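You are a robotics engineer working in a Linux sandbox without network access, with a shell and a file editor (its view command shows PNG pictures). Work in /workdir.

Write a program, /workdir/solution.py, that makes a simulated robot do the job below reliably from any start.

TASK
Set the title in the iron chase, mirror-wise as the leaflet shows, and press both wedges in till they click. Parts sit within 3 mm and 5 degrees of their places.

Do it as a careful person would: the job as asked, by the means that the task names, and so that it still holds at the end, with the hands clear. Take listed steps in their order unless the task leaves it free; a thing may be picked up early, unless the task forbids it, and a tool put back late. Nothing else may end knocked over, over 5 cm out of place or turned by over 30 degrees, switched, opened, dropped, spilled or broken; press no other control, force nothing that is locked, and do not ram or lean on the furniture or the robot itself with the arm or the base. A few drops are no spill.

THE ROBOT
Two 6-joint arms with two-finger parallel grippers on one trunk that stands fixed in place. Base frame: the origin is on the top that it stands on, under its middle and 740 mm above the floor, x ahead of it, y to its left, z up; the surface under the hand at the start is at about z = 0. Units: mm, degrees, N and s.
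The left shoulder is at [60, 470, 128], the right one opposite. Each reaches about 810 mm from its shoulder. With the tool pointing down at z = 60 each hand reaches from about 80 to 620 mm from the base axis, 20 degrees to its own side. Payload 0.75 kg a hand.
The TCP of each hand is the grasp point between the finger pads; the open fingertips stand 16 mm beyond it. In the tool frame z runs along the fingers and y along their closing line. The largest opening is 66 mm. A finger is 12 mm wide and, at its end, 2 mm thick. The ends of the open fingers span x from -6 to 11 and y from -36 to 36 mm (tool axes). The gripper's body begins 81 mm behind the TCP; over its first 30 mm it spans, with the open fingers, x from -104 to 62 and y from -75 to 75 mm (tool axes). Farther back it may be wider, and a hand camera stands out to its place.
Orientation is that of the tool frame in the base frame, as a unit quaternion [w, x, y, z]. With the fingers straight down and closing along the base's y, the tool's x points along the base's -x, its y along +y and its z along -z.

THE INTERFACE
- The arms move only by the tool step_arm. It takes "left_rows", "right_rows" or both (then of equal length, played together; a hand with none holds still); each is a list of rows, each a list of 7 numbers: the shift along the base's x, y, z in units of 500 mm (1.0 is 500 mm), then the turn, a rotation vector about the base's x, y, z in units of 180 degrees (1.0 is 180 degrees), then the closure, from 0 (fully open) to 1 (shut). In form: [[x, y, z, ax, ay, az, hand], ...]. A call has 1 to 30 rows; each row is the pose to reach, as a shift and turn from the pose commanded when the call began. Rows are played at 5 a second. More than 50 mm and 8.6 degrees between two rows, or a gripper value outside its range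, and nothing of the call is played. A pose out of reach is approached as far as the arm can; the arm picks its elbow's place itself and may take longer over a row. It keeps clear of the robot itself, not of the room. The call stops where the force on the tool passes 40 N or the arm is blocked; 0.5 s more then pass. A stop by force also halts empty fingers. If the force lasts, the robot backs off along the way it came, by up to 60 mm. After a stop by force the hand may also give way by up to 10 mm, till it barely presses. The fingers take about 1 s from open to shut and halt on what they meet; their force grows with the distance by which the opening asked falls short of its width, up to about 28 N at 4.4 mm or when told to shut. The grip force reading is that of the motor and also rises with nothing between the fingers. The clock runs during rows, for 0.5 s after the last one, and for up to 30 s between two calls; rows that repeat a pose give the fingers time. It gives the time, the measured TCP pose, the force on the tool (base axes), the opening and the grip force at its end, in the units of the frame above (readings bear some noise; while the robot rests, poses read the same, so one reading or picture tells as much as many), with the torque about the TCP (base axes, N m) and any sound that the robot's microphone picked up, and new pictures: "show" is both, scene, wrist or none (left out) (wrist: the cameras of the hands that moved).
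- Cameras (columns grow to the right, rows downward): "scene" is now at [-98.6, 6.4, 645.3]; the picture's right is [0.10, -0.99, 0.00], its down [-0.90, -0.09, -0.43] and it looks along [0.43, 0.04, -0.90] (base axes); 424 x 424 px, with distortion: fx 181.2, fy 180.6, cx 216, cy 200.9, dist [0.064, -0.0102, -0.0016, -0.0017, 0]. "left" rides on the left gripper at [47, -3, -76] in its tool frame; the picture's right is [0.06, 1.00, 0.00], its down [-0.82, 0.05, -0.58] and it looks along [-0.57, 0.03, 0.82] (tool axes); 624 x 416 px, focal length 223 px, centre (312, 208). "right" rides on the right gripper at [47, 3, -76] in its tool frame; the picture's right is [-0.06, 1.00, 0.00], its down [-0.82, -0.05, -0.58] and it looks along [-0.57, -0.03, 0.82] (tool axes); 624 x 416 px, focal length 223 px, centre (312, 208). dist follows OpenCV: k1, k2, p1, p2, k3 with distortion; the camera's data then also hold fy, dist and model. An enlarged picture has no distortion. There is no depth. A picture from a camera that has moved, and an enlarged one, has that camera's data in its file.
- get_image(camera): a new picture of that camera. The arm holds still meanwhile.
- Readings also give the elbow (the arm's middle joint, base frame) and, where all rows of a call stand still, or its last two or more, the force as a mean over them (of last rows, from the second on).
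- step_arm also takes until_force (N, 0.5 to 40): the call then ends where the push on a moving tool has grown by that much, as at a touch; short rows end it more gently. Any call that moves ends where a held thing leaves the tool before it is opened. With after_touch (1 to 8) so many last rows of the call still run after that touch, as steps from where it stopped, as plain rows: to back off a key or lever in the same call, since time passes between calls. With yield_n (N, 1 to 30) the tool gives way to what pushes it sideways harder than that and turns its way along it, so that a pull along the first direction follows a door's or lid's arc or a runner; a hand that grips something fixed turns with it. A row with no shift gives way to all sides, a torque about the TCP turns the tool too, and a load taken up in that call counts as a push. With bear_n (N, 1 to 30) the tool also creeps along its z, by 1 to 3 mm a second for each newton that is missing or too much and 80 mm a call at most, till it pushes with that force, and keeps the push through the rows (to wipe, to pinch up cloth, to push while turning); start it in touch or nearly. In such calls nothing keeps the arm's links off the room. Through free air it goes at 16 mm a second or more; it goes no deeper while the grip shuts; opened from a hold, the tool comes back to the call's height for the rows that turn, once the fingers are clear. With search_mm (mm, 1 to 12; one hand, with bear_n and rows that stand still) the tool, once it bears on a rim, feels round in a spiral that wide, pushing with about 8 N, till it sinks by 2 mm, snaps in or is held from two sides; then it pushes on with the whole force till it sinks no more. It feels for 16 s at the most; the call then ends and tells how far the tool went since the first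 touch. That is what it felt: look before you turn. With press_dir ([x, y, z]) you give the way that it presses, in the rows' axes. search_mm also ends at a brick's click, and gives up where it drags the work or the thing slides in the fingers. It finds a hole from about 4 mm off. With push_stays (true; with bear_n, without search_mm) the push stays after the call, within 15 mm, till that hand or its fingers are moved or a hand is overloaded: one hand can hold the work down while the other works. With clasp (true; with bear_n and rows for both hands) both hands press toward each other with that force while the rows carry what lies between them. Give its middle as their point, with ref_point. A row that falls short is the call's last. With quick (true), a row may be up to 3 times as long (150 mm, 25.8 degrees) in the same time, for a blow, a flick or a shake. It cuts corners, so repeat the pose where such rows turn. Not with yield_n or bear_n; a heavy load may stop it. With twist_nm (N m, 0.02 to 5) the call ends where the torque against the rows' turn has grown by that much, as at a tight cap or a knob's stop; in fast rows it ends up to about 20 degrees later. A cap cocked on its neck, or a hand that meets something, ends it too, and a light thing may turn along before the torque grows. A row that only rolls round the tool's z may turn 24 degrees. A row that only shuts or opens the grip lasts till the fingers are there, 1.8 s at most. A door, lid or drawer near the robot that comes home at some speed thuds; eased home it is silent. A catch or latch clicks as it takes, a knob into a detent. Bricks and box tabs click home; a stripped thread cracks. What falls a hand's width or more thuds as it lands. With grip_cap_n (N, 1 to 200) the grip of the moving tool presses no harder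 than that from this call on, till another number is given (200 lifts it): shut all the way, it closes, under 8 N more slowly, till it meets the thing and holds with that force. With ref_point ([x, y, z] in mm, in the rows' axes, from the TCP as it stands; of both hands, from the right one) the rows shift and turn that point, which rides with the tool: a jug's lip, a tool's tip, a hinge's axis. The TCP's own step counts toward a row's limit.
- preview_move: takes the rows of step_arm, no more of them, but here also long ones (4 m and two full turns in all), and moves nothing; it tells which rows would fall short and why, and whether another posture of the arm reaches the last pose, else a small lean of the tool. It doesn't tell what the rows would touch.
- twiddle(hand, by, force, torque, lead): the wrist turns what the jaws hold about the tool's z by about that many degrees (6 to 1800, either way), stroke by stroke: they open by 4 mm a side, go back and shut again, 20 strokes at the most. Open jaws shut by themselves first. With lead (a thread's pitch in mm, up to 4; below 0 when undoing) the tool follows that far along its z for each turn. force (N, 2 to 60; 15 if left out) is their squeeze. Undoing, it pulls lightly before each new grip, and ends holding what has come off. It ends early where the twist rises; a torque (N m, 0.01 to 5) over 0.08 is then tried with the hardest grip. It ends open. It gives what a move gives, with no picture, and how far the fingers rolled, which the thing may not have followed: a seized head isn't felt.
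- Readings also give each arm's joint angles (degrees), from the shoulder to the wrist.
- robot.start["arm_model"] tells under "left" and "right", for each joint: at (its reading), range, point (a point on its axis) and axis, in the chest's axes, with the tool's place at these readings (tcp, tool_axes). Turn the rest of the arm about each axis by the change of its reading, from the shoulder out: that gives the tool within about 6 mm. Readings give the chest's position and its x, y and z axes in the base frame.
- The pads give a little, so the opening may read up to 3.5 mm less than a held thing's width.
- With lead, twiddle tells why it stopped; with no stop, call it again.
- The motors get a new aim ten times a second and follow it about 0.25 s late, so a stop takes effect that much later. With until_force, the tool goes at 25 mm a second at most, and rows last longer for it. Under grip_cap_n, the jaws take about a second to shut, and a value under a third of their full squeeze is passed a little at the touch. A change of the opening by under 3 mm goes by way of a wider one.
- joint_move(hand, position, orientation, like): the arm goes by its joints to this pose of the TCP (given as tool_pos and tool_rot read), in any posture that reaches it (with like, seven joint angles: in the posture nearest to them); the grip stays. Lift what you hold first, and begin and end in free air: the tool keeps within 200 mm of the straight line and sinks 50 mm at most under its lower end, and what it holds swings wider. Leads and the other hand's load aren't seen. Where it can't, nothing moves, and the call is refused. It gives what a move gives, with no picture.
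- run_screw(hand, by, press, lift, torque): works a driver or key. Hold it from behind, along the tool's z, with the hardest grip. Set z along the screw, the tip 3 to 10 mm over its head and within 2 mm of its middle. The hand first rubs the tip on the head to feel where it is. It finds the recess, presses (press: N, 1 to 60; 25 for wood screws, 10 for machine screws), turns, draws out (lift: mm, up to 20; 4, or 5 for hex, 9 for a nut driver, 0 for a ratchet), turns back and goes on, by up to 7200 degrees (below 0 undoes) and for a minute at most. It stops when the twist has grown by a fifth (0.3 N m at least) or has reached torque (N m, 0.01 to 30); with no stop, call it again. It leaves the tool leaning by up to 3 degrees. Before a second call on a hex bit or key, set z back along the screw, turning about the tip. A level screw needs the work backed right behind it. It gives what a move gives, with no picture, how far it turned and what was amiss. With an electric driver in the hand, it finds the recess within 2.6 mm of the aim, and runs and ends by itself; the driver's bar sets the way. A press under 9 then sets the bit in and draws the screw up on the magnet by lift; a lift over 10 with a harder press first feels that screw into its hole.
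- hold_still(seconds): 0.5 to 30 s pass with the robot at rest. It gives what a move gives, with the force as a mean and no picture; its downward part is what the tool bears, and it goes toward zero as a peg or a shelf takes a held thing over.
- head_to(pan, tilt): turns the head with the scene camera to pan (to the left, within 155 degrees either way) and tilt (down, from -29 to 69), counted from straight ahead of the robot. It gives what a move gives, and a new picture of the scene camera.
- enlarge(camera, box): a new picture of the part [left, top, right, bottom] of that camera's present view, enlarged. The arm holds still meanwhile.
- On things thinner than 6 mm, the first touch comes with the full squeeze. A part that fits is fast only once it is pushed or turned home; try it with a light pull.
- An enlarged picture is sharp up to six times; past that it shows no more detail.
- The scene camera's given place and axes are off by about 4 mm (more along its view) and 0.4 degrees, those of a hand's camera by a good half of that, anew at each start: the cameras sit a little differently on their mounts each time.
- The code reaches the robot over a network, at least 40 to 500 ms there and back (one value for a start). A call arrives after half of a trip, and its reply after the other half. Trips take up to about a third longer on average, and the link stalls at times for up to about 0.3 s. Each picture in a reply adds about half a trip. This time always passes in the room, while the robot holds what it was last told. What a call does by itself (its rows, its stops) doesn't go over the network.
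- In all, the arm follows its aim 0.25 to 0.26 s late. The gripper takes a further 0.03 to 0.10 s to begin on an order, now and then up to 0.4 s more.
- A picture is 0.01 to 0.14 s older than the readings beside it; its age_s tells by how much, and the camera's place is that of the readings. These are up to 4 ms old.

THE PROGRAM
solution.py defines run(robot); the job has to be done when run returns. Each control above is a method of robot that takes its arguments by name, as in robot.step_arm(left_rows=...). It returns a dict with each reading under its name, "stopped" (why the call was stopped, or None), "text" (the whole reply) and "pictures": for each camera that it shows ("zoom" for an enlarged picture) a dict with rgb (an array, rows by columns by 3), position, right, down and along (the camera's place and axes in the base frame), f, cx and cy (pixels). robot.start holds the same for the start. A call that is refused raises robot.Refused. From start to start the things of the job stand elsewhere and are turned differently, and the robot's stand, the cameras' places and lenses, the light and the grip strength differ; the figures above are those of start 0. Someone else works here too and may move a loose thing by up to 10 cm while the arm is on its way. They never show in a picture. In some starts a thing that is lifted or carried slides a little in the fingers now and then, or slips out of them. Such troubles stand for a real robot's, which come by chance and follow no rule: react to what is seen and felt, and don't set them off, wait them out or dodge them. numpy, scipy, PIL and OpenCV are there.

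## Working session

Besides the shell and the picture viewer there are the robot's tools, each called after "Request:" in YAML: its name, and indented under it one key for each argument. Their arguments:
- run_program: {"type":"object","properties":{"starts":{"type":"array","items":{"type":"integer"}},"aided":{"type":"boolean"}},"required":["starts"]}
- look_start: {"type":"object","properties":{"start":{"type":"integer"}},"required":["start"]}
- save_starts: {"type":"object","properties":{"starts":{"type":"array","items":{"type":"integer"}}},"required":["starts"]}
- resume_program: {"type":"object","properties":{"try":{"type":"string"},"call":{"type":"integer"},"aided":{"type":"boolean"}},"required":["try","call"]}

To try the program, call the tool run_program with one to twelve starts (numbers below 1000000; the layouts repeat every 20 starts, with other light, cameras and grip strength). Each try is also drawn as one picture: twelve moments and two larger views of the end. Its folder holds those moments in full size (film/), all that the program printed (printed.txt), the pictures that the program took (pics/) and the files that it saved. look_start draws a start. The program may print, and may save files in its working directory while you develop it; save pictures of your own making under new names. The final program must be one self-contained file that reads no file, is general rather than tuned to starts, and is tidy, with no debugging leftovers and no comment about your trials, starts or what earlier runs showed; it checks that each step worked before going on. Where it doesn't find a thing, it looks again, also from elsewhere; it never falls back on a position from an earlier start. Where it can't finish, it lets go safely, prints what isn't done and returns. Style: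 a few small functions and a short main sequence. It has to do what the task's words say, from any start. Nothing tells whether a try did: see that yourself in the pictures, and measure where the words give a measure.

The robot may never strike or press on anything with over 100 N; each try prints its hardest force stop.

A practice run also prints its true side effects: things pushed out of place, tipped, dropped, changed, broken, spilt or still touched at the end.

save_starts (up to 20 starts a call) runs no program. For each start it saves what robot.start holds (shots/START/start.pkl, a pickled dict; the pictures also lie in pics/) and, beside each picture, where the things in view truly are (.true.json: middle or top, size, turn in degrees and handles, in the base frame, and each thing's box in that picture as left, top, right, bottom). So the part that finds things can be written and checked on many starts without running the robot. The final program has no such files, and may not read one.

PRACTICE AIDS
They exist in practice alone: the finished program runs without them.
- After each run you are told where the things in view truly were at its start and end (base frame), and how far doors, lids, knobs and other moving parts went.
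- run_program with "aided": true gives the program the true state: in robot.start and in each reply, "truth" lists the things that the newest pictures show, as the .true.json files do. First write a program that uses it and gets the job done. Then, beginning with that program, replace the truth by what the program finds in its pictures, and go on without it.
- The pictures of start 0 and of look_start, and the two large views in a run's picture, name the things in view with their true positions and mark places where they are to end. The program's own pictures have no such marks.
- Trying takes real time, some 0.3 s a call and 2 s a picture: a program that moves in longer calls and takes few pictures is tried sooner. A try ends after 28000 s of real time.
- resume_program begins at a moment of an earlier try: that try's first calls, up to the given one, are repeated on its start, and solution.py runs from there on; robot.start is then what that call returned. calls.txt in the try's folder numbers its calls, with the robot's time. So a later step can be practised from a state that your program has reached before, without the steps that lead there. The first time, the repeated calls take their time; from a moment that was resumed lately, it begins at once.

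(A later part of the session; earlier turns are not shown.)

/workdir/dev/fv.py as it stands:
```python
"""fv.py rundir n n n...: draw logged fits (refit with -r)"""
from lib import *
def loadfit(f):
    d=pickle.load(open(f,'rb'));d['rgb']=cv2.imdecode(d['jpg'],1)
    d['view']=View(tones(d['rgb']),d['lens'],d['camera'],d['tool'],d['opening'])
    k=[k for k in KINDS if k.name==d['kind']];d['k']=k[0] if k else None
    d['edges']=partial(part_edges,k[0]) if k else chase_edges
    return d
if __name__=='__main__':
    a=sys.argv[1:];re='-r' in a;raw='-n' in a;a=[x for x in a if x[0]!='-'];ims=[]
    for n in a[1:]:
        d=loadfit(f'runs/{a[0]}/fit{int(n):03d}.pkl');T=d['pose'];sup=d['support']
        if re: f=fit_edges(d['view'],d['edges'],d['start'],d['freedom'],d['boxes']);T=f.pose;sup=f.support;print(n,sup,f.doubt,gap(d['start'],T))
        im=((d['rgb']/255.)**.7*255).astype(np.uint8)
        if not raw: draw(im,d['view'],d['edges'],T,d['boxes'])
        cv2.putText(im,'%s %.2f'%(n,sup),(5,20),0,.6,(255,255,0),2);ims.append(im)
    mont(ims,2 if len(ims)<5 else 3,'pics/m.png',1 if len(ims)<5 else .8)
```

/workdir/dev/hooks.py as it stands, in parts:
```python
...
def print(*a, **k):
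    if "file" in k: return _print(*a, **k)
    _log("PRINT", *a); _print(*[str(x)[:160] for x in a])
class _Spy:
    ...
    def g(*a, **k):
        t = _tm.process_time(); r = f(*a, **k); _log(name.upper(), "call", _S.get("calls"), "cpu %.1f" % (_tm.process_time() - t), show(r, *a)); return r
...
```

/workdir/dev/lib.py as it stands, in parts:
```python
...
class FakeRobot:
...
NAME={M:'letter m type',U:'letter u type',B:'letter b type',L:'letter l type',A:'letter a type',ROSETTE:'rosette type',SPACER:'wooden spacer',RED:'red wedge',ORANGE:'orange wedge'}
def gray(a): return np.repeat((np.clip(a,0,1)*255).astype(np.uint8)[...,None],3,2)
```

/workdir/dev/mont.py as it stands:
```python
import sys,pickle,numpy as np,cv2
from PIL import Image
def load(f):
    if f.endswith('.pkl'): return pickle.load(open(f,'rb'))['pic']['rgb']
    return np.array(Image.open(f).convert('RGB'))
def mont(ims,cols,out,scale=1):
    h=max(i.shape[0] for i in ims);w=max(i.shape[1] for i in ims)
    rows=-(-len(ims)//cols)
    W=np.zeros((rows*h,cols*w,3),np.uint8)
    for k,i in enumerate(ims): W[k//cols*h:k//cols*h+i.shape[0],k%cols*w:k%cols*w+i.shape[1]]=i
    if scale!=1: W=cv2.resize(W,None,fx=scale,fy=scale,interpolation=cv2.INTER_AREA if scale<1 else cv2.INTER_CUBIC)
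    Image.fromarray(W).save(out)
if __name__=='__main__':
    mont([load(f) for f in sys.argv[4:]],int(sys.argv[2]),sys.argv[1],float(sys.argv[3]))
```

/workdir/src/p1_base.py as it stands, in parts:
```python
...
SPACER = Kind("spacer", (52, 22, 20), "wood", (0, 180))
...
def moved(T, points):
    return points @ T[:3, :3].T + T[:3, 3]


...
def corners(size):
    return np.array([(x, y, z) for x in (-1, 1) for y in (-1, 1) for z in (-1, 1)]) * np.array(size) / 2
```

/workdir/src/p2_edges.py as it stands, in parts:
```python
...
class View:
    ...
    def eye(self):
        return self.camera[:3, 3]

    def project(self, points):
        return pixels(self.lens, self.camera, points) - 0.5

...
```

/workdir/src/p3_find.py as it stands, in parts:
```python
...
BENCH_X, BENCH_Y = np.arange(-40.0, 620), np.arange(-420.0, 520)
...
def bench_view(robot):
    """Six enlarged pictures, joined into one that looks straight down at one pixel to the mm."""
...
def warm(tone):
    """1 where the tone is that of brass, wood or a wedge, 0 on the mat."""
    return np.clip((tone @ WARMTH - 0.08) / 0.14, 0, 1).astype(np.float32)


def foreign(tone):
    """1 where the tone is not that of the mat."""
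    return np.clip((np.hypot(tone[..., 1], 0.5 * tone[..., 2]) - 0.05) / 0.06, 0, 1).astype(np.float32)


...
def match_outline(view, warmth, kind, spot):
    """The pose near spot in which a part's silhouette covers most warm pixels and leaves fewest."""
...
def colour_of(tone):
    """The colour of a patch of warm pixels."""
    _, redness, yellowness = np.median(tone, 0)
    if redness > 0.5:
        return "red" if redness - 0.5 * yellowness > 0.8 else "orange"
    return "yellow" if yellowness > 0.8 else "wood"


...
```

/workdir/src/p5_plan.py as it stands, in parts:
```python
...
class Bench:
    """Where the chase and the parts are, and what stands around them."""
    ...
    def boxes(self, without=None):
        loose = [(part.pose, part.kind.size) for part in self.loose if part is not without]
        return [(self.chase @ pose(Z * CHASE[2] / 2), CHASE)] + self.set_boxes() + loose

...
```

```bash
cd /workdir; sed -n 256,375p runs/027_start51/log.txt | sed -E 's/ +/ /g; s/trim \[[^]]*\]//; s/array//g; s/doubt \[[^]]*\]//' | cut -c1-170; cat dev/zm.py dev/fm.py dev/lib.py
```

```text
 424.5 CHOOSE call 217 cpu 1.2 ('spacer', 'left', 0, 0, 'margin', 8, ([158.7, -16.7]), 'direct')
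 432.8 move left n 16 to [161.1 -16.3 72.5] miss [ 0.5 -0.6 1.2 0.1 -0.2 -0.1]  w 35.1
 432.8 fit 78 spacer sup 1.00  chg [ 3.9 -3.9 1.7 -0.7 -0.5 1.1]
 435.2 move left n 3 to [161.9 -17.1 49.5] miss [ 0.3 -0.6 0.5 -0.2 0. -0. ]  w 35.1
 437.1 move left n 3 to [161.9 -17.1 27.5] miss [ 0.5 0.1 0.3 -0.1 -0.1 0.5]  w 35.1
 437.1 fit 79 spacer sup 1.00  chg [ 0.1 -0.4 0.2 -0.1 0. -0.1]
 441.0 move left n 5 to [162. -17.1 72.5] miss [ 0.2 1.5 -0.7 -0.1 0. 0.4]  w 20.9
 441.0 fit 80 spacer held sup 0.92  chg [-0.1 0.1 0.1 0.3 -0.7 -0.1]
 441.0 PICK call 226 cpu 1.1 ('held', ([ 0.4, 0.1, -0.9, -0.1, -0.7, 0.1]), 'err', ([-0.9, 0.4, 0. , 0.3, 1.2, 1.2]))
 446.4 move left n 16 to [272.8 193.9 79.4] miss [ 0. 0.4 0.4 -0.2 0. -0. ]  w 20.9
 446.4 fit 81 spacer held sup 0.66  chg [-0.1 0.1 -0.3 1.6 0.5 -0.1]
 446.4 fit 82 spacer held sup 0.66  chg [-0.1 0.1 -0.3 1.7 0.6 -0.1]
 446.4 fit 83 spacer held sup 0.66  chg [-0.1 0.2 -0.3 1.7 0.6 -0.2]
 446.4 fit 84 spacer held sup 0.66  chg [-0.1 0.1 -0.3 1.6 0.5 -0.1]
 446.4 fit 85 chase sup 0.94  chg [-4.5 1.4 -2.3 0.4 0.8 -0.2]
 446.4 SEE_CHASE call 228 cpu 0.7 est [-38.3 -25.1 64.3] yaw 0.1 true [-38.2 -24.9 63. ] yaw 180.0
 450.2 move left n 8 to [297.2 121.6 67.9] miss [-0.9 0.9 -1.1 0. 0.2 0.1]  w 20.9
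 452.2 move left n 3 to [297.2 121.6 49.9] miss [ 0.6 -1. 0.1 0. -0. 0. ]  w 20.9
 452.2 fit 86 chase sup 0.98  chg [ 0.6 -0. -0.7 -0. -0.1 -0. ]
 452.2 SEE_CHASE call 231 cpu 0.2 est [ 37.3 -28.6 33.8] yaw 0.0 true [ 38. -27.9 32. ] yaw 180.0
 454.4 move left n 3 to [294.7 129.2 49.9] miss [-0.2 -1.9 0. 0.2 0.1 -0.1] touch  w 20.9
 455.8 move left n 1 to [294.7 129.2 49.9] miss [ 0.5 -0.9 0.4 0.1 -0. 0. ]  w 20.9
 458.1 move left n 5 to [294.7 129.2 31.9] miss [-0. -0.9 4.3 -0.3 -0.2 -0.1] touch  w 20.9
 458.1 fit 87 chase sup 0.87  chg [-0.1 -0.3 -0.3 -0. 0. -0. ]
 458.1 SEE_CHASE call 235 cpu 0.2 est [ 29. -28.4 19.5] yaw -0.1 true [ 30.4 -28.4 18. ] yaw 180.0
 463.0 move left n 4 to [294.5 128.5 71.6] miss [ 0.1 -0.7 -0.4 0.1 0.2 0. ]  w 30.0
 463.0 fit 88 chase sup 0.70  chg [ 0.3 1. 0.5 0.2 -0. 0.1]
 463.0 SEE_CHASE call 238 cpu 2.4 
 463.0 fit 89 spacer held sup 1.00  chg [ 0.1 -0.4 1.5 1.9 0.2 0.2]
 463.0 STANDS_UPRIGHT call 238 cpu 2.6 (np.True_, 'spacer')
 463.0 INSERT call 238 cpu 4.4 ('true [ 2. -0.2 0. ]', 'err', ([-0.9, 0.2, -0.1, 0.1, 0.6, 1.4]))
 463.0 CHOOSE call 238 cpu 1.4 ('orange wedge', 'left', 180, 0, 'margin', 8, ([215.7, 35.4]), 'direct')
 473.2 move left n 12 to [218.1 34.7 74.5] miss [ 0.9 1.3 -0.5 0.1 0. -0. ]  w 34.8
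 473.2 fit 90 orange wedge sup 0.05  chg [-0. 0. -0. 0. 0. -0.]
 473.2 PRINT Looking again: the orange wedge is not where it was
 484.2 move left n 25 to [270. 440. 240.] miss [ 1. -0.5 2.2 0.2 -0.6 -0.2]  w 34.8
 485.4 CHOOSE call 250 cpu 2.0 ('orange wedge', 'left', 0, 0, 'margin', 8, ([248.1, -65.9]), 'direct')
 515.4 move left n 40 to [245.6 -65.6 74.5] miss [-4.4 0. -3.3 0.4 0.3 -0.2]  w 34.8
 515.4 fit 91 orange wedge sup 0.95  chg [ 4.7 -2.4 3. -0.5 -0.7 -1.3]
 517.5 move left n 2 to [246.8 -66.2 51.5] miss [ 2.7 1. 1.9 -0.1 -0.2 0.3]  w 34.8
 518.9 move left n 1 to [246.8 -66.2 51.5] miss [1.7 0.2 1.1 0. 0.1 0.2]  w 34.8
 520.7 move left n 3 to [246.8 -66.2 29.5] miss [ 2.3 0.8 0.6 0.1 -0.2 0.1]  w 34.8
 520.7 fit 92 orange wedge sup 0.55  chg [-1. -0. -2.2 0.1 0.1 -0. ]
 524.2 move left n 1 to [246.7 -66.3 29.5] miss [ 1.4 1.1 -1.3 0. -0. 0.1]  w 34.8
 525.6 move left n 1 to [246.7 -66.3 29.5] miss [ 1.5 1.4 -0.8 0.3 0.1 0.1]  w 34.8
 526.9 move left n 1 to [246.7 -66.3 29.5] miss [ 1.3 -0.3 0.2 -0.3 -0. 0.2]  w 34.8
 528.3 move left n 1 to [246.7 -66.3 29.5] miss [1. 1.2 0.9 0.1 0.1 0.1]  w 34.8
 531.8 move left n 5 to [246.7 -66.3 74.5] miss [ 0.2 1.2 -2.3 0.4 0.4 0.1]  w 20.5
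 531.8 fit 93 orange wedge held sup 0.54  chg [0.1 0.4 0. 0.2 1.6 0. ]
 531.8 fit 94 orange wedge held sup 0.92  chg [ 2.2 -0.4 3. -0.2 -1.9 0.2]
 531.8 PICK call 266 cpu 3.8 ('held', ([ 1.2, 0.1, -2.1, 0. , 2. , -0.2]), 'err', ([-0.9, 0.3, -0. , 0.4, 1.1, 1.9]))
 539.5 move left n 22 to [272.7 194.6 80.5] miss [-0.5 -1. 2. -0.3 -0. -0.4]  w 20.5
 539.5 fit 95 orange wedge held sup 0.94  chg [-0.3 -0. 0.6 -0.1 -0. 0. ]
 539.5 fit 96 chase sup 0.97  chg [-3.9 0.2 -0.9 0.3 0.6 1.1]
 539.5 SEE_CHASE call 269 cpu 0.4 est [-38.7 -25.5 67. ] yaw -1.4 true [-36.3 -25.6 64. ] yaw 178.0
 543.9 move left n 12 to [309. 87.8 67.9] miss [ 1.1 1.6 -1.6 0.2 -0. 0.2]  w 20.5
 545.6 move left n 3 to [309. 87.8 49.9] miss [-0.2 -1.8 -1.2 0.2 0.1 -0.1]  w 20.5
 545.6 fit 97 chase sup 0.98  chg [ 0.9 -0.7 -0.8 -0.2 -0.1 0.1]
 545.6 SEE_CHASE call 272 cpu 0.2 est [ 72.5 -29.7 33.4] yaw -0.1 true [ 75.3 -30.2 29. ] yaw 180.0
 547.9 move left n 3 to [306.4 95.3 49.9] miss [ 0.2 -0.7 0.7 -0.2 -0.2 -0.2] touch  w 20.5
 550.1 move left n 5 to [306.4 95.3 31.9] miss [ 1.6 -3.3 15.1 -1. -0.7 0.1] touch  w 20.5
 550.1 fit 98 chase sup 1.00  chg [-0.1 0.2 0. 0.1 0. -0.2]
 550.1 SEE_CHASE call 275 cpu 0.1 est [ 68. -27.5 31.1] yaw 0.2 true [ 69.9 -27.3 29. ] yaw 180.0
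 553.3 move left n 8 to [308.2 91.8 92.1] miss [-0.1 -0.3 0.3 -0.1 0.1 0.1]  w 20.5
 556.1 move left n 6 to [271.8 193.2 80. ] miss [-0.5 -2.3 1.3 -0.2 -0.3 0.1]  w 20.5
 556.1 fit 99 orange wedge held sup 0.94  chg [ 0.1 -0.3 0.2 -0. 0. -0. ]
 556.1 fit 100 chase sup 0.93  chg [-0.3 0.8 0.5 0.1 0.1 0.1]
 556.1 SEE_CHASE call 278 cpu 0.4 est [-36.8 -29.4 64.9] yaw 0.0 true [-35.4 -29.1 63. ] yaw 179.0
 560.5 move left n 12 to [309.9 85.5 67.8] miss [ 1.3 2.4 -1.2 0.2 0.1 0. ]  w 20.5
 561.9 move left n 1 to [309.9 85.5 67.8] miss [ 0.7 0.6 -0.2 0. 0.3 0. ]  w 20.5
 563.7 move left n 3 to [309.9 85.5 49.8] miss [-0.6 -0. 0.2 -0. 0. 0. ]  w 20.5
 563.7 fit 101 chase sup 0.98  chg [ 0.4 -0.8 -1. -0.1 -0. 0. ]
 563.7 SEE_CHASE call 282 cpu 0.2 est [ 73.8 -28.9 35. ] yaw 0.0 true [ 75.6 -29.2 32. ] yaw 179.0
 566.0 move left n 3 to [306.5 95.2 49.8] miss [-1.6 -1.3 0.4 0. 0.1 0. ] touch  w 20.5
 567.3 move left n 1 to [306.5 95.2 49.8] miss [-0.7 -0.5 1.2 -0.1 0.1 0. ]  w 20.5
 569.7 move left n 6 to [306.5 95.2 30.8] miss [-0.5 -1.9 15. -1. -0.5 -0.3] touch  w 20.5
 569.7 fit 102 chase sup 1.00  chg [-0.2 -0. 0.2 0. 0. -0.1]
 569.7 SEE_CHASE call 286 cpu 0.2 est [ 66.5 -29. 29.8] yaw -0.2 true [ 68.3 -28.8 29. ] yaw 179.0
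 573.1 move left n 8 to [306.2 93.2 90.7] miss [-0.1 0.5 -0.6 0.2 0.1 0. ]  w 20.5
 576.0 move left n 6 to [271.8 193.7 79.8] miss [-0.5 -1.1 1.8 -0.5 -0.2 -0.4]  w 20.5
 576.0 fit 103 orange wedge held sup 0.56  chg [-0.1 -0.3 0.3 -1.3 -0.4 -0. ]
 576.0 fit 104 orange wedge held sup 0.92  chg [-0.4 2.2 3.3 2. 0.7 -0.4]
 576.0 fit 105 chase sup 0.94  chg [-0.5 0.7 0.1 0.2 0. -0. ]
 576.0 SEE_CHASE call 289 cpu 0.6 est [-40.5 -28.4 68.9] yaw -0.8 true [-38.2 -28.1 65. ] yaw 179.0
 580.5 move left n 12 to [311. 80.8 64.6] miss [-0.4 0.7 -3.2 0.3 0.5 0.4]  w 20.5
 581.9 move left n 1 to [311. 80.8 64.6] miss [ 0.6 -0.8 1. -0.1 -0.2 -0.1]  w 20.5
 583.9 move left n 4 to [311. 80.8 46.6] miss [ 0.6 -0.6 0.5 0. -0.2 -0.1]  w 20.5
 583.9 fit 106 chase sup 0.86  chg [ 0.5 -0.6 -0.5 -0.1 -0.1 0.1]
 583.9 SEE_CHASE call 293 cpu 0.2 est [ 77.9 -28.3 34.9] yaw -0.2 true [ 81. -28.9 30. ] yaw 180.0
 586.5 move left n 4 to [306.9 92.7 46.6] miss [-0.6 -1.9 0.8 0.1 -0. -0.2] touch  w 20.5
 587.9 move left n 1 to [306.9 92.7 46.6] miss [-0.7 -1.7 0.9 0.1 -0. -0.1]  w 20.5
 589.4 move left n 1 to [306.9 92.7 46.6] miss [-1.1 -0.9 0.4 0.1 -0. -0.1]  w 20.5
 590.8 move left n 1 to [306.9 92.7 46.6] miss [-0.8 0.1 -0.5 0. 0.1 -0.1]  w 20.5
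 593.1 move left n 5 to [306.9 92.7 26.6] miss [ 0.8 -3.1 17.8 -1.2 -0.6 -0.1] touch  w 20.5
 593.1 fit 107 chase sup 1.00  chg [-0.3 -0.2 -0.2 0. 0. -0.1]
 593.1 SEE_CHASE call 299 cpu 0.1 est [ 68.6 -28.1 31.9] yaw -0.1 true [ 71.5 -28.9 29. ] yaw 180.0
 596.3 move left n 8 to [307.9 89.7 89.6] miss [-0.7 0.6 1.1 -0. 0.2 -0. ]  w 20.5
 599.1 move left n 6 to [271.9 191.8 76.6] miss [ 0.9 -1.2 1.1 -0.3 -0.4 -0.1]  w 20.5
 599.1 fit 108 orange wedge held sup 0.94  chg [-0.2 0.3 0.1 3.7 1.3 0.1]
 599.1 fit 109 chase sup 1.00  chg [-0.6 0.8 -0.2 -0.3 0.3 0. ]
 599.1 SEE_CHASE call 302 cpu 0.4 est [-37.6 -27.9 65.3] yaw -0.1 true [-36. -27.8 62. ] yaw 180.0
 603.5 move left n 12 to [311.3 79.7 64.8] miss [ 1.9 2.3 -1.3 0.5 0.3 0.3]  w 20.5
 604.9 move left n 1 to [311.3 79.7 64.8] miss [ 0.1 -0.8 -0.2 -0.3 -0.1 -0.1]  w 20.5
 606.6 move left n 3 to [311.3 79.7 46.8] miss [-0.7 0.7 -0.4 -0.3 -0.3 -0.1]  w 20.5
 606.6 fit 110 chase sup 0.86  chg [ 1.2 -0.2 0.2 -0.1 -0.2 0. ]
 606.6 SEE_CHASE call 306 cpu 0.2 est [ 79.4 -29.7 33.3] yaw -0.1 true [ 81.9 -29.3 31. ] yaw 180.0
 609.2 move left n 4 to [306.6 93.8 46.8] miss [-0.8 -0.4 -0.4 -0. -0.1 -0.1] touch  w 20.5
 611.6 move left n 6 to [306.6 93.7 25.8] miss [ 0.9 -2.8 17.6 -1.2 -0.6 -0.1] touch  w 20.5
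 611.6 fit 111 chase sup 1.00  chg [-0.5 0.7 0.3 0.1 0.1 0.1]
 611.6 SEE_CHASE call 309 cpu 0.2 est [ 69.9 -28.1 30.4] yaw -0.2 true [ 71.8 -27.9 29. ] yaw 180.0
 615.0 move left n 8 to [307.8 90.4 88.3] miss [ 0.5 -0.4 -0.1 0.2 -0.2 -0. ]  w 20.5
 615.0 PRINT Looking again: the orange wedge does not go into its channel
 619.7 move left n 14 to [204. -0.1 68.8] miss [-1.5 0.8 -0.7 -0. 0.3 -0.2]  w 20.5
 619.7 fit 112 orange wedge held sup 0.94  chg [-0.4 0. 0.4 -0. 3.7 0. ]
 622.4 move left n 5 to [203.6 -0.1 18.6] miss [ 0.6 -1.2 7.9 -0.3 -0.3 -0. ] touch  w 20.5
 626.6 move left n 4 to [204.7 -2.1 61.8] miss [-0.3 -0.3 0.1 0.1 0.2 0.4]  w 29.9
 635.0 move left n 28 to [270. 440. 240.] miss [-2.4 0.7 2.4 -0.1 -0.9 0.4]  w 29.9
 636.3 CHOOSE call 324 cpu 1.6 ('orange wedge', 'left', 0, 0, 'margin', 8, ([200.9, 0. ]), 'direct')
 666.9 move left n 43 to [198.5 0.2 74.5] miss [-0.7 0.9 -4.6 0.6 -0.1 -0.3]  w 34.9
 666.9 fit 113 orange wedge sup 0.55  chg [ 1.9 -2.4 2.3 -0.6 -0.1 4.3]
"""zm.py rundir n...: zoom on the fitted thing, raw and with overlay"""
from fv import *
ims=[]
re='-r' in sys.argv
for n in [a for a in sys.argv[2:] if a!='-r']:
    st,k=n.split(':');d=loadfit(f'runs/{sys.argv[1]}_start{st}/fit{int(k):03d}.pkl');v=d['view'];T=d['pose']
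    if re: f=fit_edges(v,d['edges'],d['start'],d['freedom'],d['boxes']);T=f.pose;d['support']=f.support
    size=d['k'].size if d['k'] else CHASE
    uv=v.project(moved(T,corners(size)));c=(uv.min(0)+uv.max(0))/2;r=min(int(np.ptp(uv,axis=0).max()/2+15),260);c=c if d['k'] else np.array([312,208.]);s=400/(2*r)
    im=((d['rgb']/255.)**.7*255).astype(np.uint8)
    z=cv2.warpAffine(im,np.array([[s,0,200-s*c[0]],[0,s,200-s*c[1]]]),(400,400),flags=cv2.INTER_CUBIC)
    e=d['edges'](moved(inv(T),v.eye));P=moved(T,e[:,:3])
    for u in v.project(P)[v.sees(P,d['boxes'])][::2]: cv2.circle(z,tuple(np.int32(((u-c)*s+200)*16)),14,(0,255,255),-1,cv2.LINE_AA,4)
    cv2.putText(z,'%s %.2f'%(n,d['support']),(5,20),0,.6,(255,255,0),2);ims.append(z)
mont(ims,4,'pics/m.png',.8)
"""fm.py run start:fit ... : whole pictures with fits, small"""
from fv import *
ims=[];re='-r' in sys.argv
for n in [a for a in sys.argv[2:] if a[0]!='-']:
    st,k=n.split(':');d=loadfit(f'runs/{sys.argv[1]}_start{st}/fit{int(k):03d}.pkl');T=d['pose'];sup=d['support']
    if re: f=fit_edges(d['view'],d['edges'],d['start'],d['freedom'],d['boxes']);T=f.pose;sup=f.support
    im=((d['rgb']/255.)**.7*255).astype(np.uint8);draw(im,d['view'],d['edges'],T,d['boxes'])
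    cv2.putText(im,'%s %.2f'%(n,sup),(5,25),0,.9,(255,255,0),2);ims.append(im)
mont(ims,3 if len(ims)>4 else 2,'pics/m.png',.7 if len(ims)>4 else 1)
import os;os.chdir("/workdir")
import glob,pickle,json,time,sys
from PIL import Image
sys.path.insert(0,'/workdir/dev')
for _f in sorted(glob.glob('/workdir/src/p*.py')): exec(compile(open(_f).read(),_f,'exec'))
from mont import mont,load
np.set_printoptions(precision=2,suppress=True,linewidth=200)
def draw(rgb,view,edges,T,boxes=(),col=(0,255,255),s=1):
    e=edges(moved(inv(T),view.eye));P=moved(T,e[:,:3]);uv=view.project(P)[view.sees(P,boxes)]
    for u,v in (uv+.5)*s-.5: cv2.circle(rgb,(int(round(u*16)),int(round(v*16))),12,col,-1,cv2.LINE_AA,4)
    return rgb
def truth(s): return {t['name']+('2' if i==8 else ''):t for i,t in enumerate(json.load(open(f'/workdir/shots/{s}/pics/000_scene.true.json'))['things'])}
def read_pose(r,side):
    q=r[side+'_tool_rot'];return pose(r[side+'_tool_pos'],Rotation.from_quat([*q[1:],q[0]]).as_matrix())
class FakeRobot:
    def __init__(s,f): s.S=pickle.load(open(f,'rb'));s.i=0
    def head_to(s,**k): return dict(pictures=dict(scene=s.S['wide']))
    def enlarge(s,**k): s.i+=1;return dict(pictures=dict(zoom=s.S['tiles'][s.i-1]))
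NAME={M:'letter m type',U:'letter u type',B:'letter b type',L:'letter l type',A:'letter a type',ROSETTE:'rosette type',SPACER:'wooden spacer',RED:'red wedge',ORANGE:'orange wedge'}
def gray(a): return np.repeat((np.clip(a,0,1)*255).astype(np.uint8)[...,None],3,2)
```

```bash
cd /workdir; python3 dev/zm.py 027 51:91 51:92 51:93 51:94 51:95 51:103 51:104 51:113
```

```text
(no output)
```

View /workdir/pics/m.png

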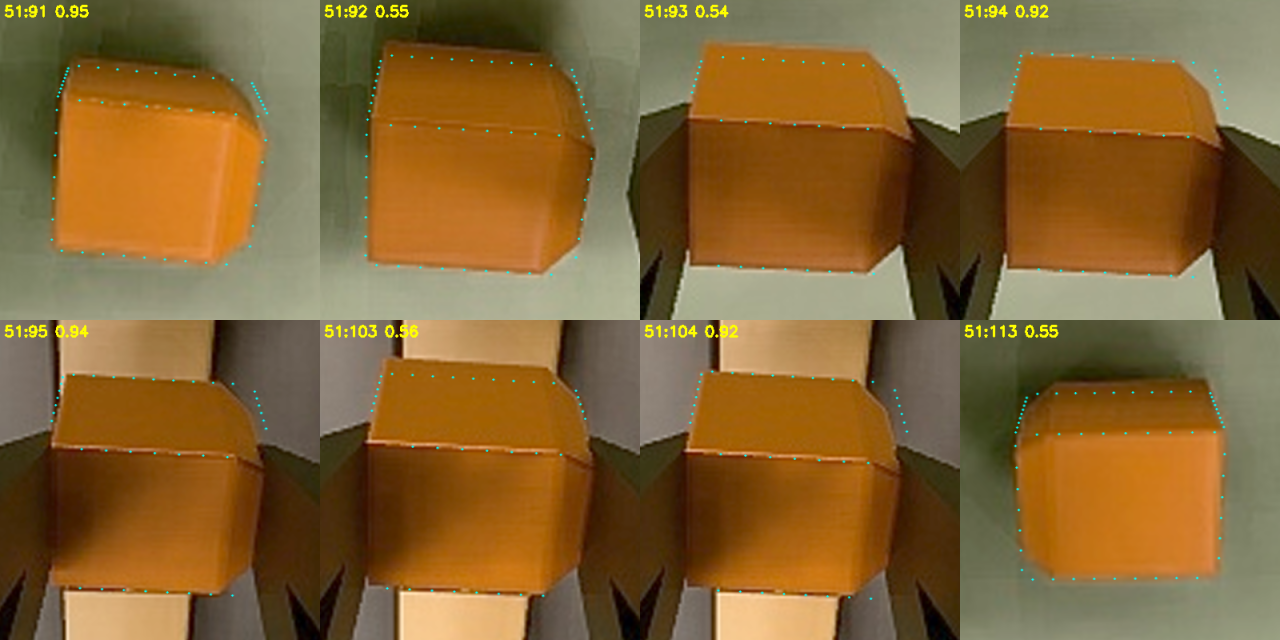

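```bash
cd /workdir; ls runs/027_start51 | grep -v "^fit" | head -30; ls runs/027_start51/pics | head -20; ls runs/027_start51/pics | wc -l; ls runs/027_start51/film; sed -n 208,226p runs/027_start51/log.txt | sed -E 's/ +/ /g; s/trim \[[^]]*\]//; s/array//g; s/doubt \[[^]]*\]//' | cut -c1-170
```

```text
calls.txt
film
film.png
log.txt
moves.pkl
pics
printed.txt
solution.py
survey0.pkl
survey1.pkl
survey2.pkl
survey3.pkl
survey4.pkl
survey5.pkl
000_left.json
000_left.png
000_right.json
000_right.png
000_scene.json
000_scene.png
008_scene.json
008_scene.png
009_zoom.json
009_zoom.png
010_zoom.json
010_zoom.png
011_zoom.json
011_zoom.png
012_zoom.json
012_zoom.png
013_zoom.json
013_zoom.png
014_zoom.json
014_zoom.png
386
00_0s.png
01_44s.png
02_99s.png
03_148s.png
04_233s.png
05_324s.png
06_485s.png
07_671s.png
08_815s.png
09_907s.png
10_1109s.png
11_1190s.png
 333.8 CHOOSE call 174 cpu 2.1 ('rosette', 'right', 0, 0, 'margin', 8, ([ 312. , -164.2]), ([240., -40.]))
 342.1 move left n 14 to [270. 440. 240.] miss [ 1.1 0.6 2.3 0. -0.4 -0.1]  w 29.5
 351.8 move right n 27 to [ 314.3 -163.2 72.5] miss [-0.2 -0.8 -3.5 -0.2 0.4 -0.1]  w 35.1
 351.8 fit 65 rosette sup 1.00  chg [ 1. -4.7 -1.5 -0.9 -0.8 -0.3]
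 354.0 move right n 3 to [ 313.4 -163.6 49.4] miss [ 0.6 0. -0.9 -0.1 -0.2 -0. ]  w 35.1
 355.8 move right n 3 to [ 313.4 -163.6 27.4] miss [-0.1 0.5 -1.6 0. 0.2 0.1]  w 35.1
 355.8 fit 66 rosette sup 0.84  chg [-0.6 0.1 0.4 0. 0. 0.1]
 357.6 move right n 1 to [ 313.2 -163.6 27.5] miss [-0.2 -1.1 0.5 -0.2 -0. 0.1]  w 35.1
 361.2 move right n 5 to [ 313.2 -163.6 72.5] miss [-0.8 -0.4 -0.8 -0. 0.1 -0. ]  w 21.2
 361.2 fit 67 rosette held sup 1.00  chg [-0.2 -0.2 0.5 0.4 -0.9 0. ]
 361.2 PICK call 186 cpu 1.3 ('held', ([-0.3, -0.1, 0.4, 0. , -0.9, -0. ]), 'err', ([-0.2, 0.1, -0.4, 1.3, 0.1, -0.7]))
 364.7 move right n 7 to [242.5 -39.9 72.8] miss [-0.4 0.2 -1.5 0.1 -0. -0.2]  w 21.2
 364.7 fit 68 rosette held sup 0.95  chg [ 0.1 0.1 -0.1 -0. -0.3 0. ]
 367.4 move right n 5 to [242.5 -40. 22.9] miss [-0.9 5.7 4.7 0.7 -0.1 0.1] touch  w 21.2
 371.6 move right n 4 to [241.8 -33.4 62.4] miss [ 0.5 0.1 1. 0. -0.2 -0. ]  w 30.0
 371.6 preview left hand would fall short: row 12, 13, 14, 15, 16 (row 12: the arm would meet the other arm; short by 19.0 mm and 0.0 degrees; no
 371.6 CHOOSE call 191 cpu 2.4 ('rosette', 'left', 0, 0, 'margin', 8, ([239.1, -34.1]), 'direct')
 380.2 move right n 19 to [ 270. -440. 240.] miss [ 0.4 -0.6 3.6 0. -0.7 0.1]  w 30.0
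 389.6 move left n 27 to [241.6 -34.1 72.5] miss [-6.6 1.1 -4.3 0.5 0.3 -0.2]  w 34.9
```

View /workdir/runs/027_start51/film.png

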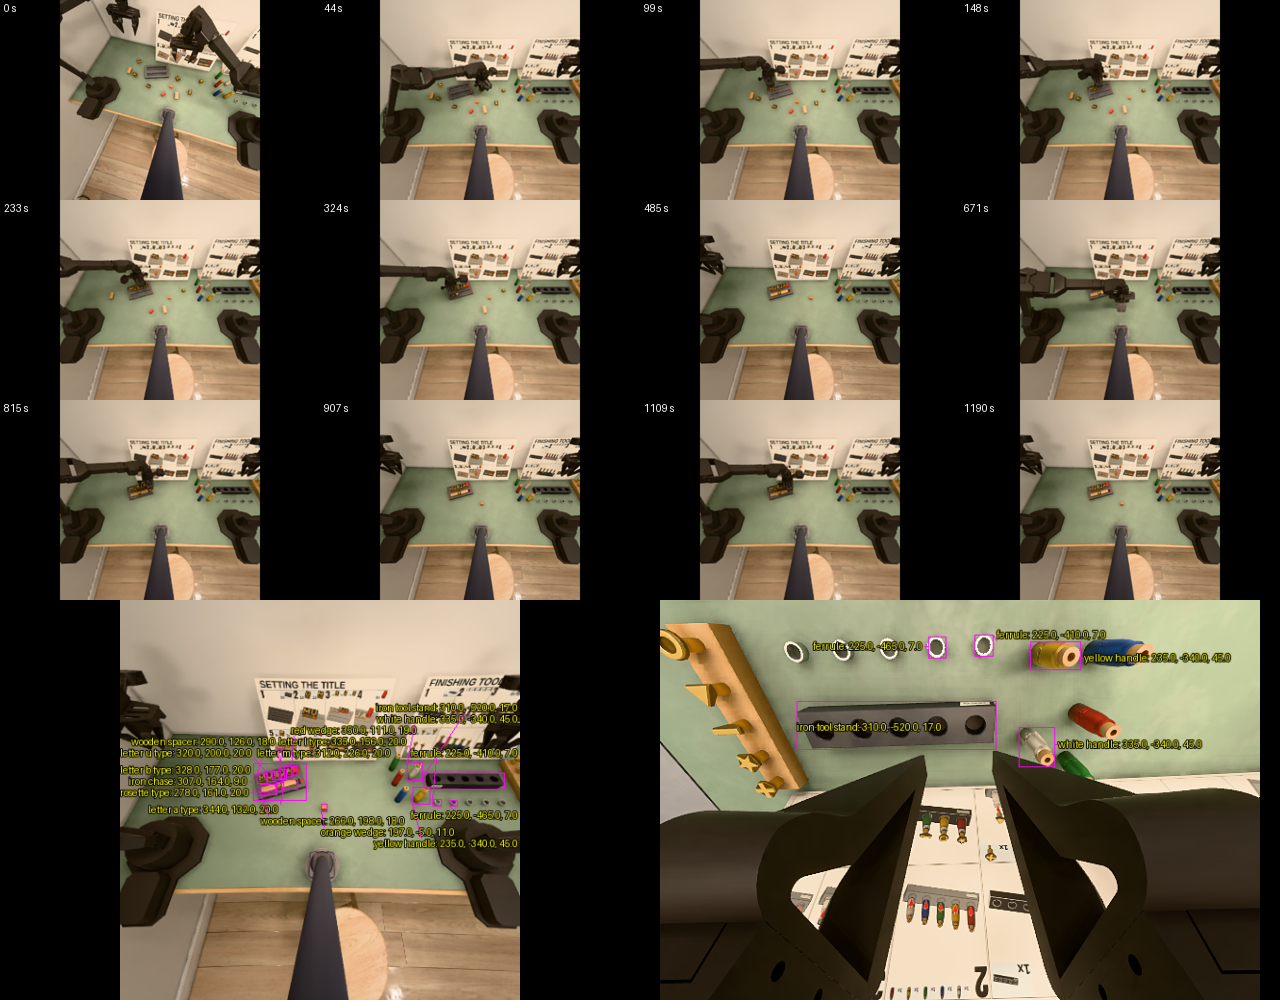

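```bash
cd /workdir; python3 dev/fm.py 027 51:68 51:69 51:78 51:80 51:90 51:91; grep -n "fit 69\|fit 70\|fit 71" runs/027_start51/log.txt | cut -c1-120
```

```text
227: 389.6   fit 69 rosette  sup 0.95 doubt [0.4 0.1 1. ] chg [ 9.   0.3  3.7 -0.5 -0.9  1.5]
230: 393.6   fit 70 rosette  sup 0.98 doubt [0.2 0.1 0.5] chg [ 0.5 -0.2  0.5 -0.1 -0.1 -0.3]
232: 397.9   fit 71 rosette held sup 1.00 doubt [0.2 0.1 0.5] chg [ 0.1 -0.3 -0.7  0.1 -0.2  0. ]
```

View /workdir/pics/m.png

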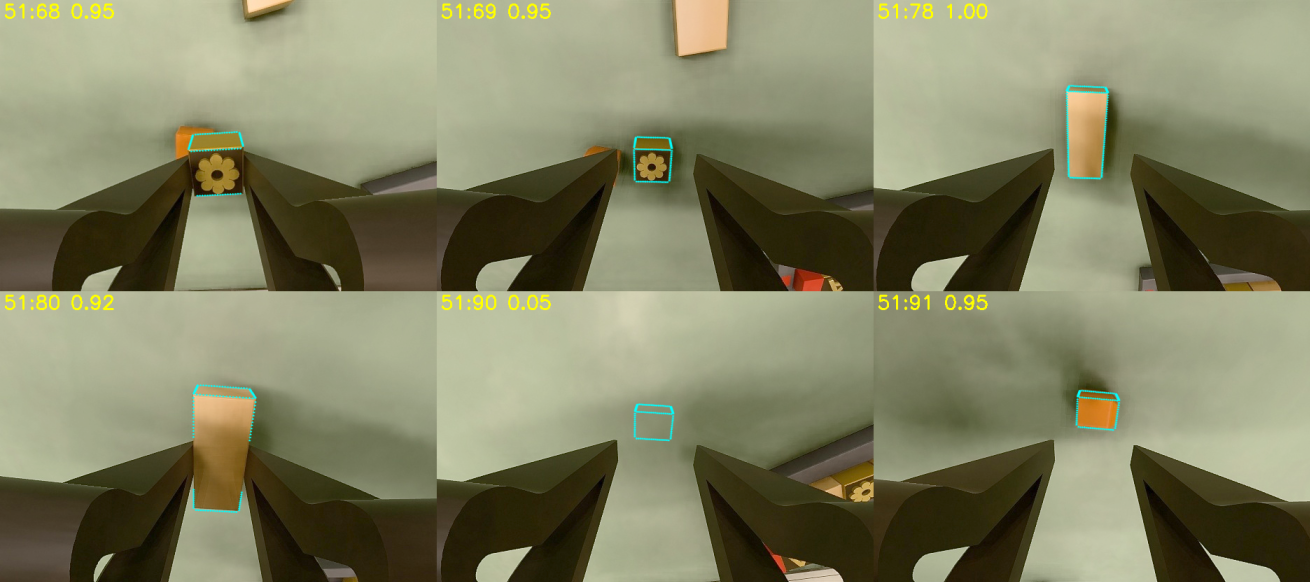

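```bash
cd /workdir; cat > dev/sv.py <<'EOF'
"""sv.py run start:survey ... : the bench view with found things"""
from lib import *
ims=[]
for n in sys.argv[2:]:
    st,k=n.split(':');v=bench_view(FakeRobot(f'runs/{sys.argv[1]}_start{st}/survey{k}.pkl'))
    t=v.tone;g=np.exp(t[...,0]);im=np.dstack([np.exp(t[...,1]+t[...,2]*.5),np.exp(t[...,2]*.5),np.exp(-t[...,2]*.5)]);im=im/im.mean(2,keepdims=True)*g[...,None]*120
    im=np.ascontiguousarray(im.clip(0,255).astype(np.uint8))
    b=Bench(v)
    for T,size in b.boxes():
        cv2.polylines(im,[np.int32(cv2.convexHull(np.float32(v.project(moved(T,corners(size))))))],True,(0,255,255),1)
    print(n,[p.kind.name for p in b.loose],len(b.set))
    ims.append(np.ascontiguousarray(im[::-1,::-1]))
mont(ims,2,'pics/m.png',1 if len(ims)==1 else .75)
EOF
python3 dev/sv.py 027 59:0 56:3
```

```text
59:0 ['letter A', 'letter M', 'letter U', 'letter L', 'letter B', 'spacer', 'red wedge', 'orange wedge', 'rosette'] 0
56:3 ['spacer', 'orange wedge'] 7
```

View /workdir/pics/m.png

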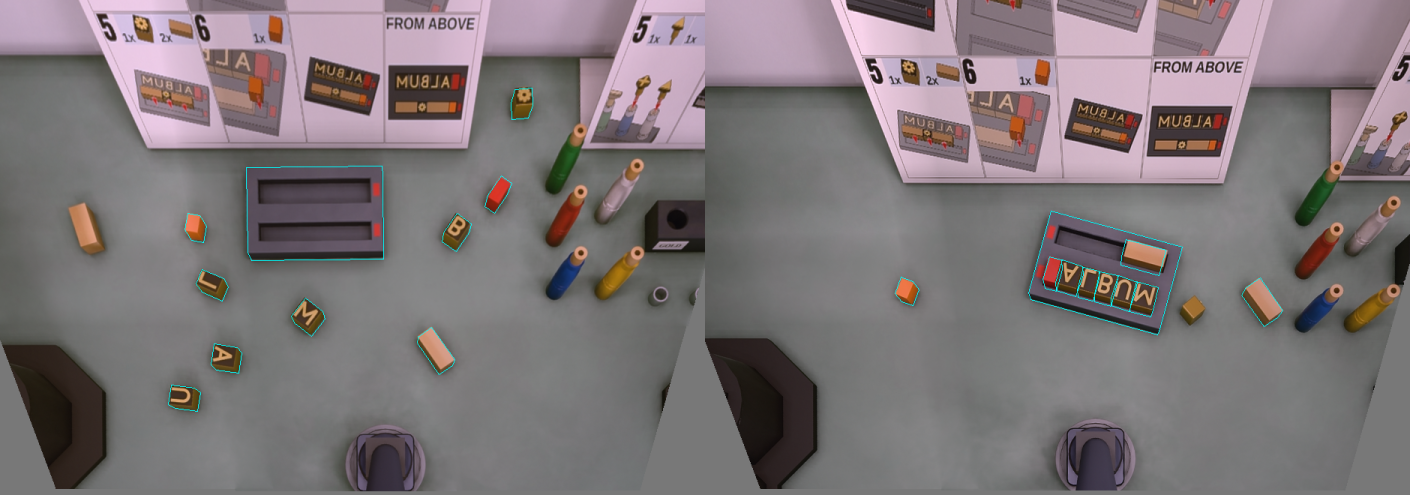

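```bash
cd /workdir; ls shots | head -50 | tr '\n' ' '; cat > dev/c1.py <<'EOF'
from lib import *
import re
out=[]
for f in sorted(glob.glob('runs/02[3-7]_start*/survey0.pkl')):
    s=int(re.search(r'start(\d+)',f)[1])
    v=bench_view(FakeRobot(f));w=warm(v.tone)
    try: th=json.load(open(f'shots/{s%20}/pics/000_scene.true.json'))['things']
    except Exception as e: print(f,e);continue
    for t in th:
        if t['name'] in NAME.values():
            c=np.array(t['centre'],float);u,vv=np.int32(v.project(c))
            # recentre
            for _ in range(3):
                near=np.s_[max(vv-14,0):vv+15,max(u-14,0):u+15];m=w[near]>.5
                if m.sum()<10: break
                ii,jj=np.nonzero(m);vv,u=int(round(vv-14+ii.mean())),int(round(u-14+jj.mean()))
            near=np.s_[max(vv-7,0):vv+8,max(u-7,0):u+8];m=w[near]>.5
            if m.mean()<.5: print('weak',f,t['name'],m.mean());continue
            out.append((f,t['name'],np.median(v.tone[near][m],0),colour_of(v.tone[near][m])))
pickle.dump(out,open('dev/c1.pkl','wb'))
import collections
for nm in NAME.values():
    a=np.array([o[2] for o in out if o[1]==nm]);print(nm,len(a),np.percentile(a,[0,5,50,95,100],axis=0).T.round(2).tolist(),collections.Counter(o[3] for o in out if o[1]==nm))
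EOF
python3 dev/c1.py
```

```text
0 1 10 11 12 13 14 15 16 17 18 19 2 3 4 5 6 7 8 9 letter m type 42 [[-1.14, -0.91, -0.51, 0.03, 0.2], [0.23, 0.24, 0.3, 0.37, 0.4], [0.07, 0.14, 0.37, 0.61, 0.68]] Counter({'wood': 42})
letter u type 42 [[-1.04, -1.02, -0.7, -0.43, -0.42], [0.29, 0.29, 0.32, 0.36, 0.36], [0.17, 0.19, 0.41, 1.26, 1.51]] Counter({'wood': 34, 'yellow': 8})
letter b type 42 [[-1.03, -0.82, -0.33, 0.32, 0.38], [0.18, 0.22, 0.31, 0.36, 0.39], [0.05, 0.13, 0.45, 0.84, 0.98]] Counter({'wood': 39, 'yellow': 3})
letter l type 42 [[-0.99, -0.92, -0.81, -0.46, -0.37], [0.28, 0.3, 0.33, 0.35, 0.36], [0.14, 0.19, 0.37, 0.85, 1.0]] Counter({'wood': 39, 'yellow': 3})
letter a type 42 [[-1.01, -0.96, -0.62, 0.21, 0.28], [0.17, 0.26, 0.31, 0.35, 0.36], [0.23, 0.23, 0.45, 0.67, 0.78]] Counter({'wood': 42})
rosette type 42 [[-0.75, -0.68, -0.35, 0.32, 0.47], [0.2, 0.23, 0.3, 0.33, 0.38], [0.05, 0.1, 0.55, 0.86, 1.14]] Counter({'wood': 38, 'yellow': 4})
wooden spacer 84 [[0.07, 0.11, 0.23, 0.32, 0.36], [0.24, 0.31, 0.35, 0.39, 0.4], [0.09, 0.14, 0.23, 0.35, 0.39]] Counter({'wood': 84})
red wedge 42 [[-0.25, -0.24, -0.13, -0.05, -0.03], [0.94, 1.03, 1.23, 1.4, 1.42], [-0.07, -0.06, 0.08, 0.29, 0.32]] Counter({'red': 42})
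orange wedge 42 [[-0.28, -0.09, 0.1, 0.21, 0.22], [0.51, 0.53, 0.64, 0.74, 0.76], [0.13, 0.17, 0.47, 1.05, 1.44]] Counter({'orange': 42})
```

```bash
cd /workdir; cat > dev/c2.py <<'EOF'
from lib import *
v=bench_view(FakeRobot('runs/027_start59/survey0.pkl'))
warmth = warm(v.tone)
blob = cv2.GaussianBlur(warmth, (0, 0), 7) - cv2.GaussianBlur(foreign(v.tone), (0, 0), 24)
for i, j in np.argwhere((blob > 0.25) & (blob == maximum_filter(blob, 21))):
    spot = np.array([BENCH_X[i], BENCH_Y[j], 0]); spot += (v.eye - spot) * 11 / v.eye[2]
    if spot[1]>340 and spot[0]<400:
        near = np.s_[max(i - 7, 0):i + 8, max(j - 7, 0):j + 8];spot[2]=10
        print(spot,blob[i,j],warmth[near].mean(),colour_of(v.tone[near][warmth[near] > 0.5]),match_outline(v,warmth,SPACER,spot)[1:])
mont([gray(warmth[250:450,720:900]),gray(blob[250:450,720:900])],2,'pics/m.png',2)
EOF
python3 dev/c2.py
```

```text
[-19.26 426.66  10.  ] 0.39217454 1.0 wood (array([[  0.94,  -0.34,   0.  ,  -6.46],
       [  0.34,   0.94,   0.  , 429.61],
       [  0.  ,   0.  ,   1.  ,  10.  ],
       [  0.  ,   0.  ,   0.  ,   1.  ]]), np.float32(0.503092))
[ 13.18 384.39  10.  ] 0.34485132 1.0 wood (array([[ -0.71,  -0.71,   0.  ,   8.26],
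       [  0.71,  -0.71,   0.  , 395.22],
       [  0.  ,   0.  ,   1.  ,  10.  ],
       [  0.  ,   0.  ,   0.  ,   1.  ]]), np.float32(0.35107505))
[ 86.91 384.39  10.  ] 0.34168452 1.0 wood (array([[  0.77,  -0.64,   0.  ,  97.74],
       [  0.64,   0.77,   0.  , 396.2 ],
       [  0.  ,   0.  ,   1.  ,  10.  ],
       [  0.  ,   0.  ,   0.  ,   1.  ]]), np.float32(0.36892906))
[142.95 441.41  10.  ] 0.34080327 1.0 wood (array([[  0.71,  -0.71,   0.  , 130.15],
       [  0.71,   0.71,   0.  , 428.61],
       [  0.  ,   0.  ,   1.  ,  10.  ],
       [  0.  ,   0.  ,   0.  ,   1.  ]]), np.float32(0.39335468))
[142.95 487.61  10.  ] 0.4006288 1.0 wood (array([[  0.94,  -0.34,   0.  , 129.16],
       [  0.34,   0.94,   0.  , 480.72],
       [  0.  ,   0.  ,   1.  ,  10.  ],
       [  0.  ,   0.  ,   0.  ,   1.  ]]), np.float32(0.4681267))
[289.43 390.29  10.  ] 0.59679043 1.0 wood (array([[  0.97,  -0.26,   0.  , 303.21],
       [  0.26,   0.97,   0.  , 396.19],
       [  0.  ,   0.  ,   1.  ,  10.  ],
       [  0.  ,   0.  ,   0.  ,   1.  ]]), np.float32(0.72147566))
[325.8  404.05  10.  ] 0.59661245 1.0 wood (array([[  0.97,  -0.26,   0.  , 312.02],
       [  0.26,   0.97,   0.  , 399.13],
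       [  0.  ,   0.  ,   1.  ,  10.  ],
       [  0.  ,   0.  ,   0.  ,   1.  ]]), np.float32(0.72909933))
```

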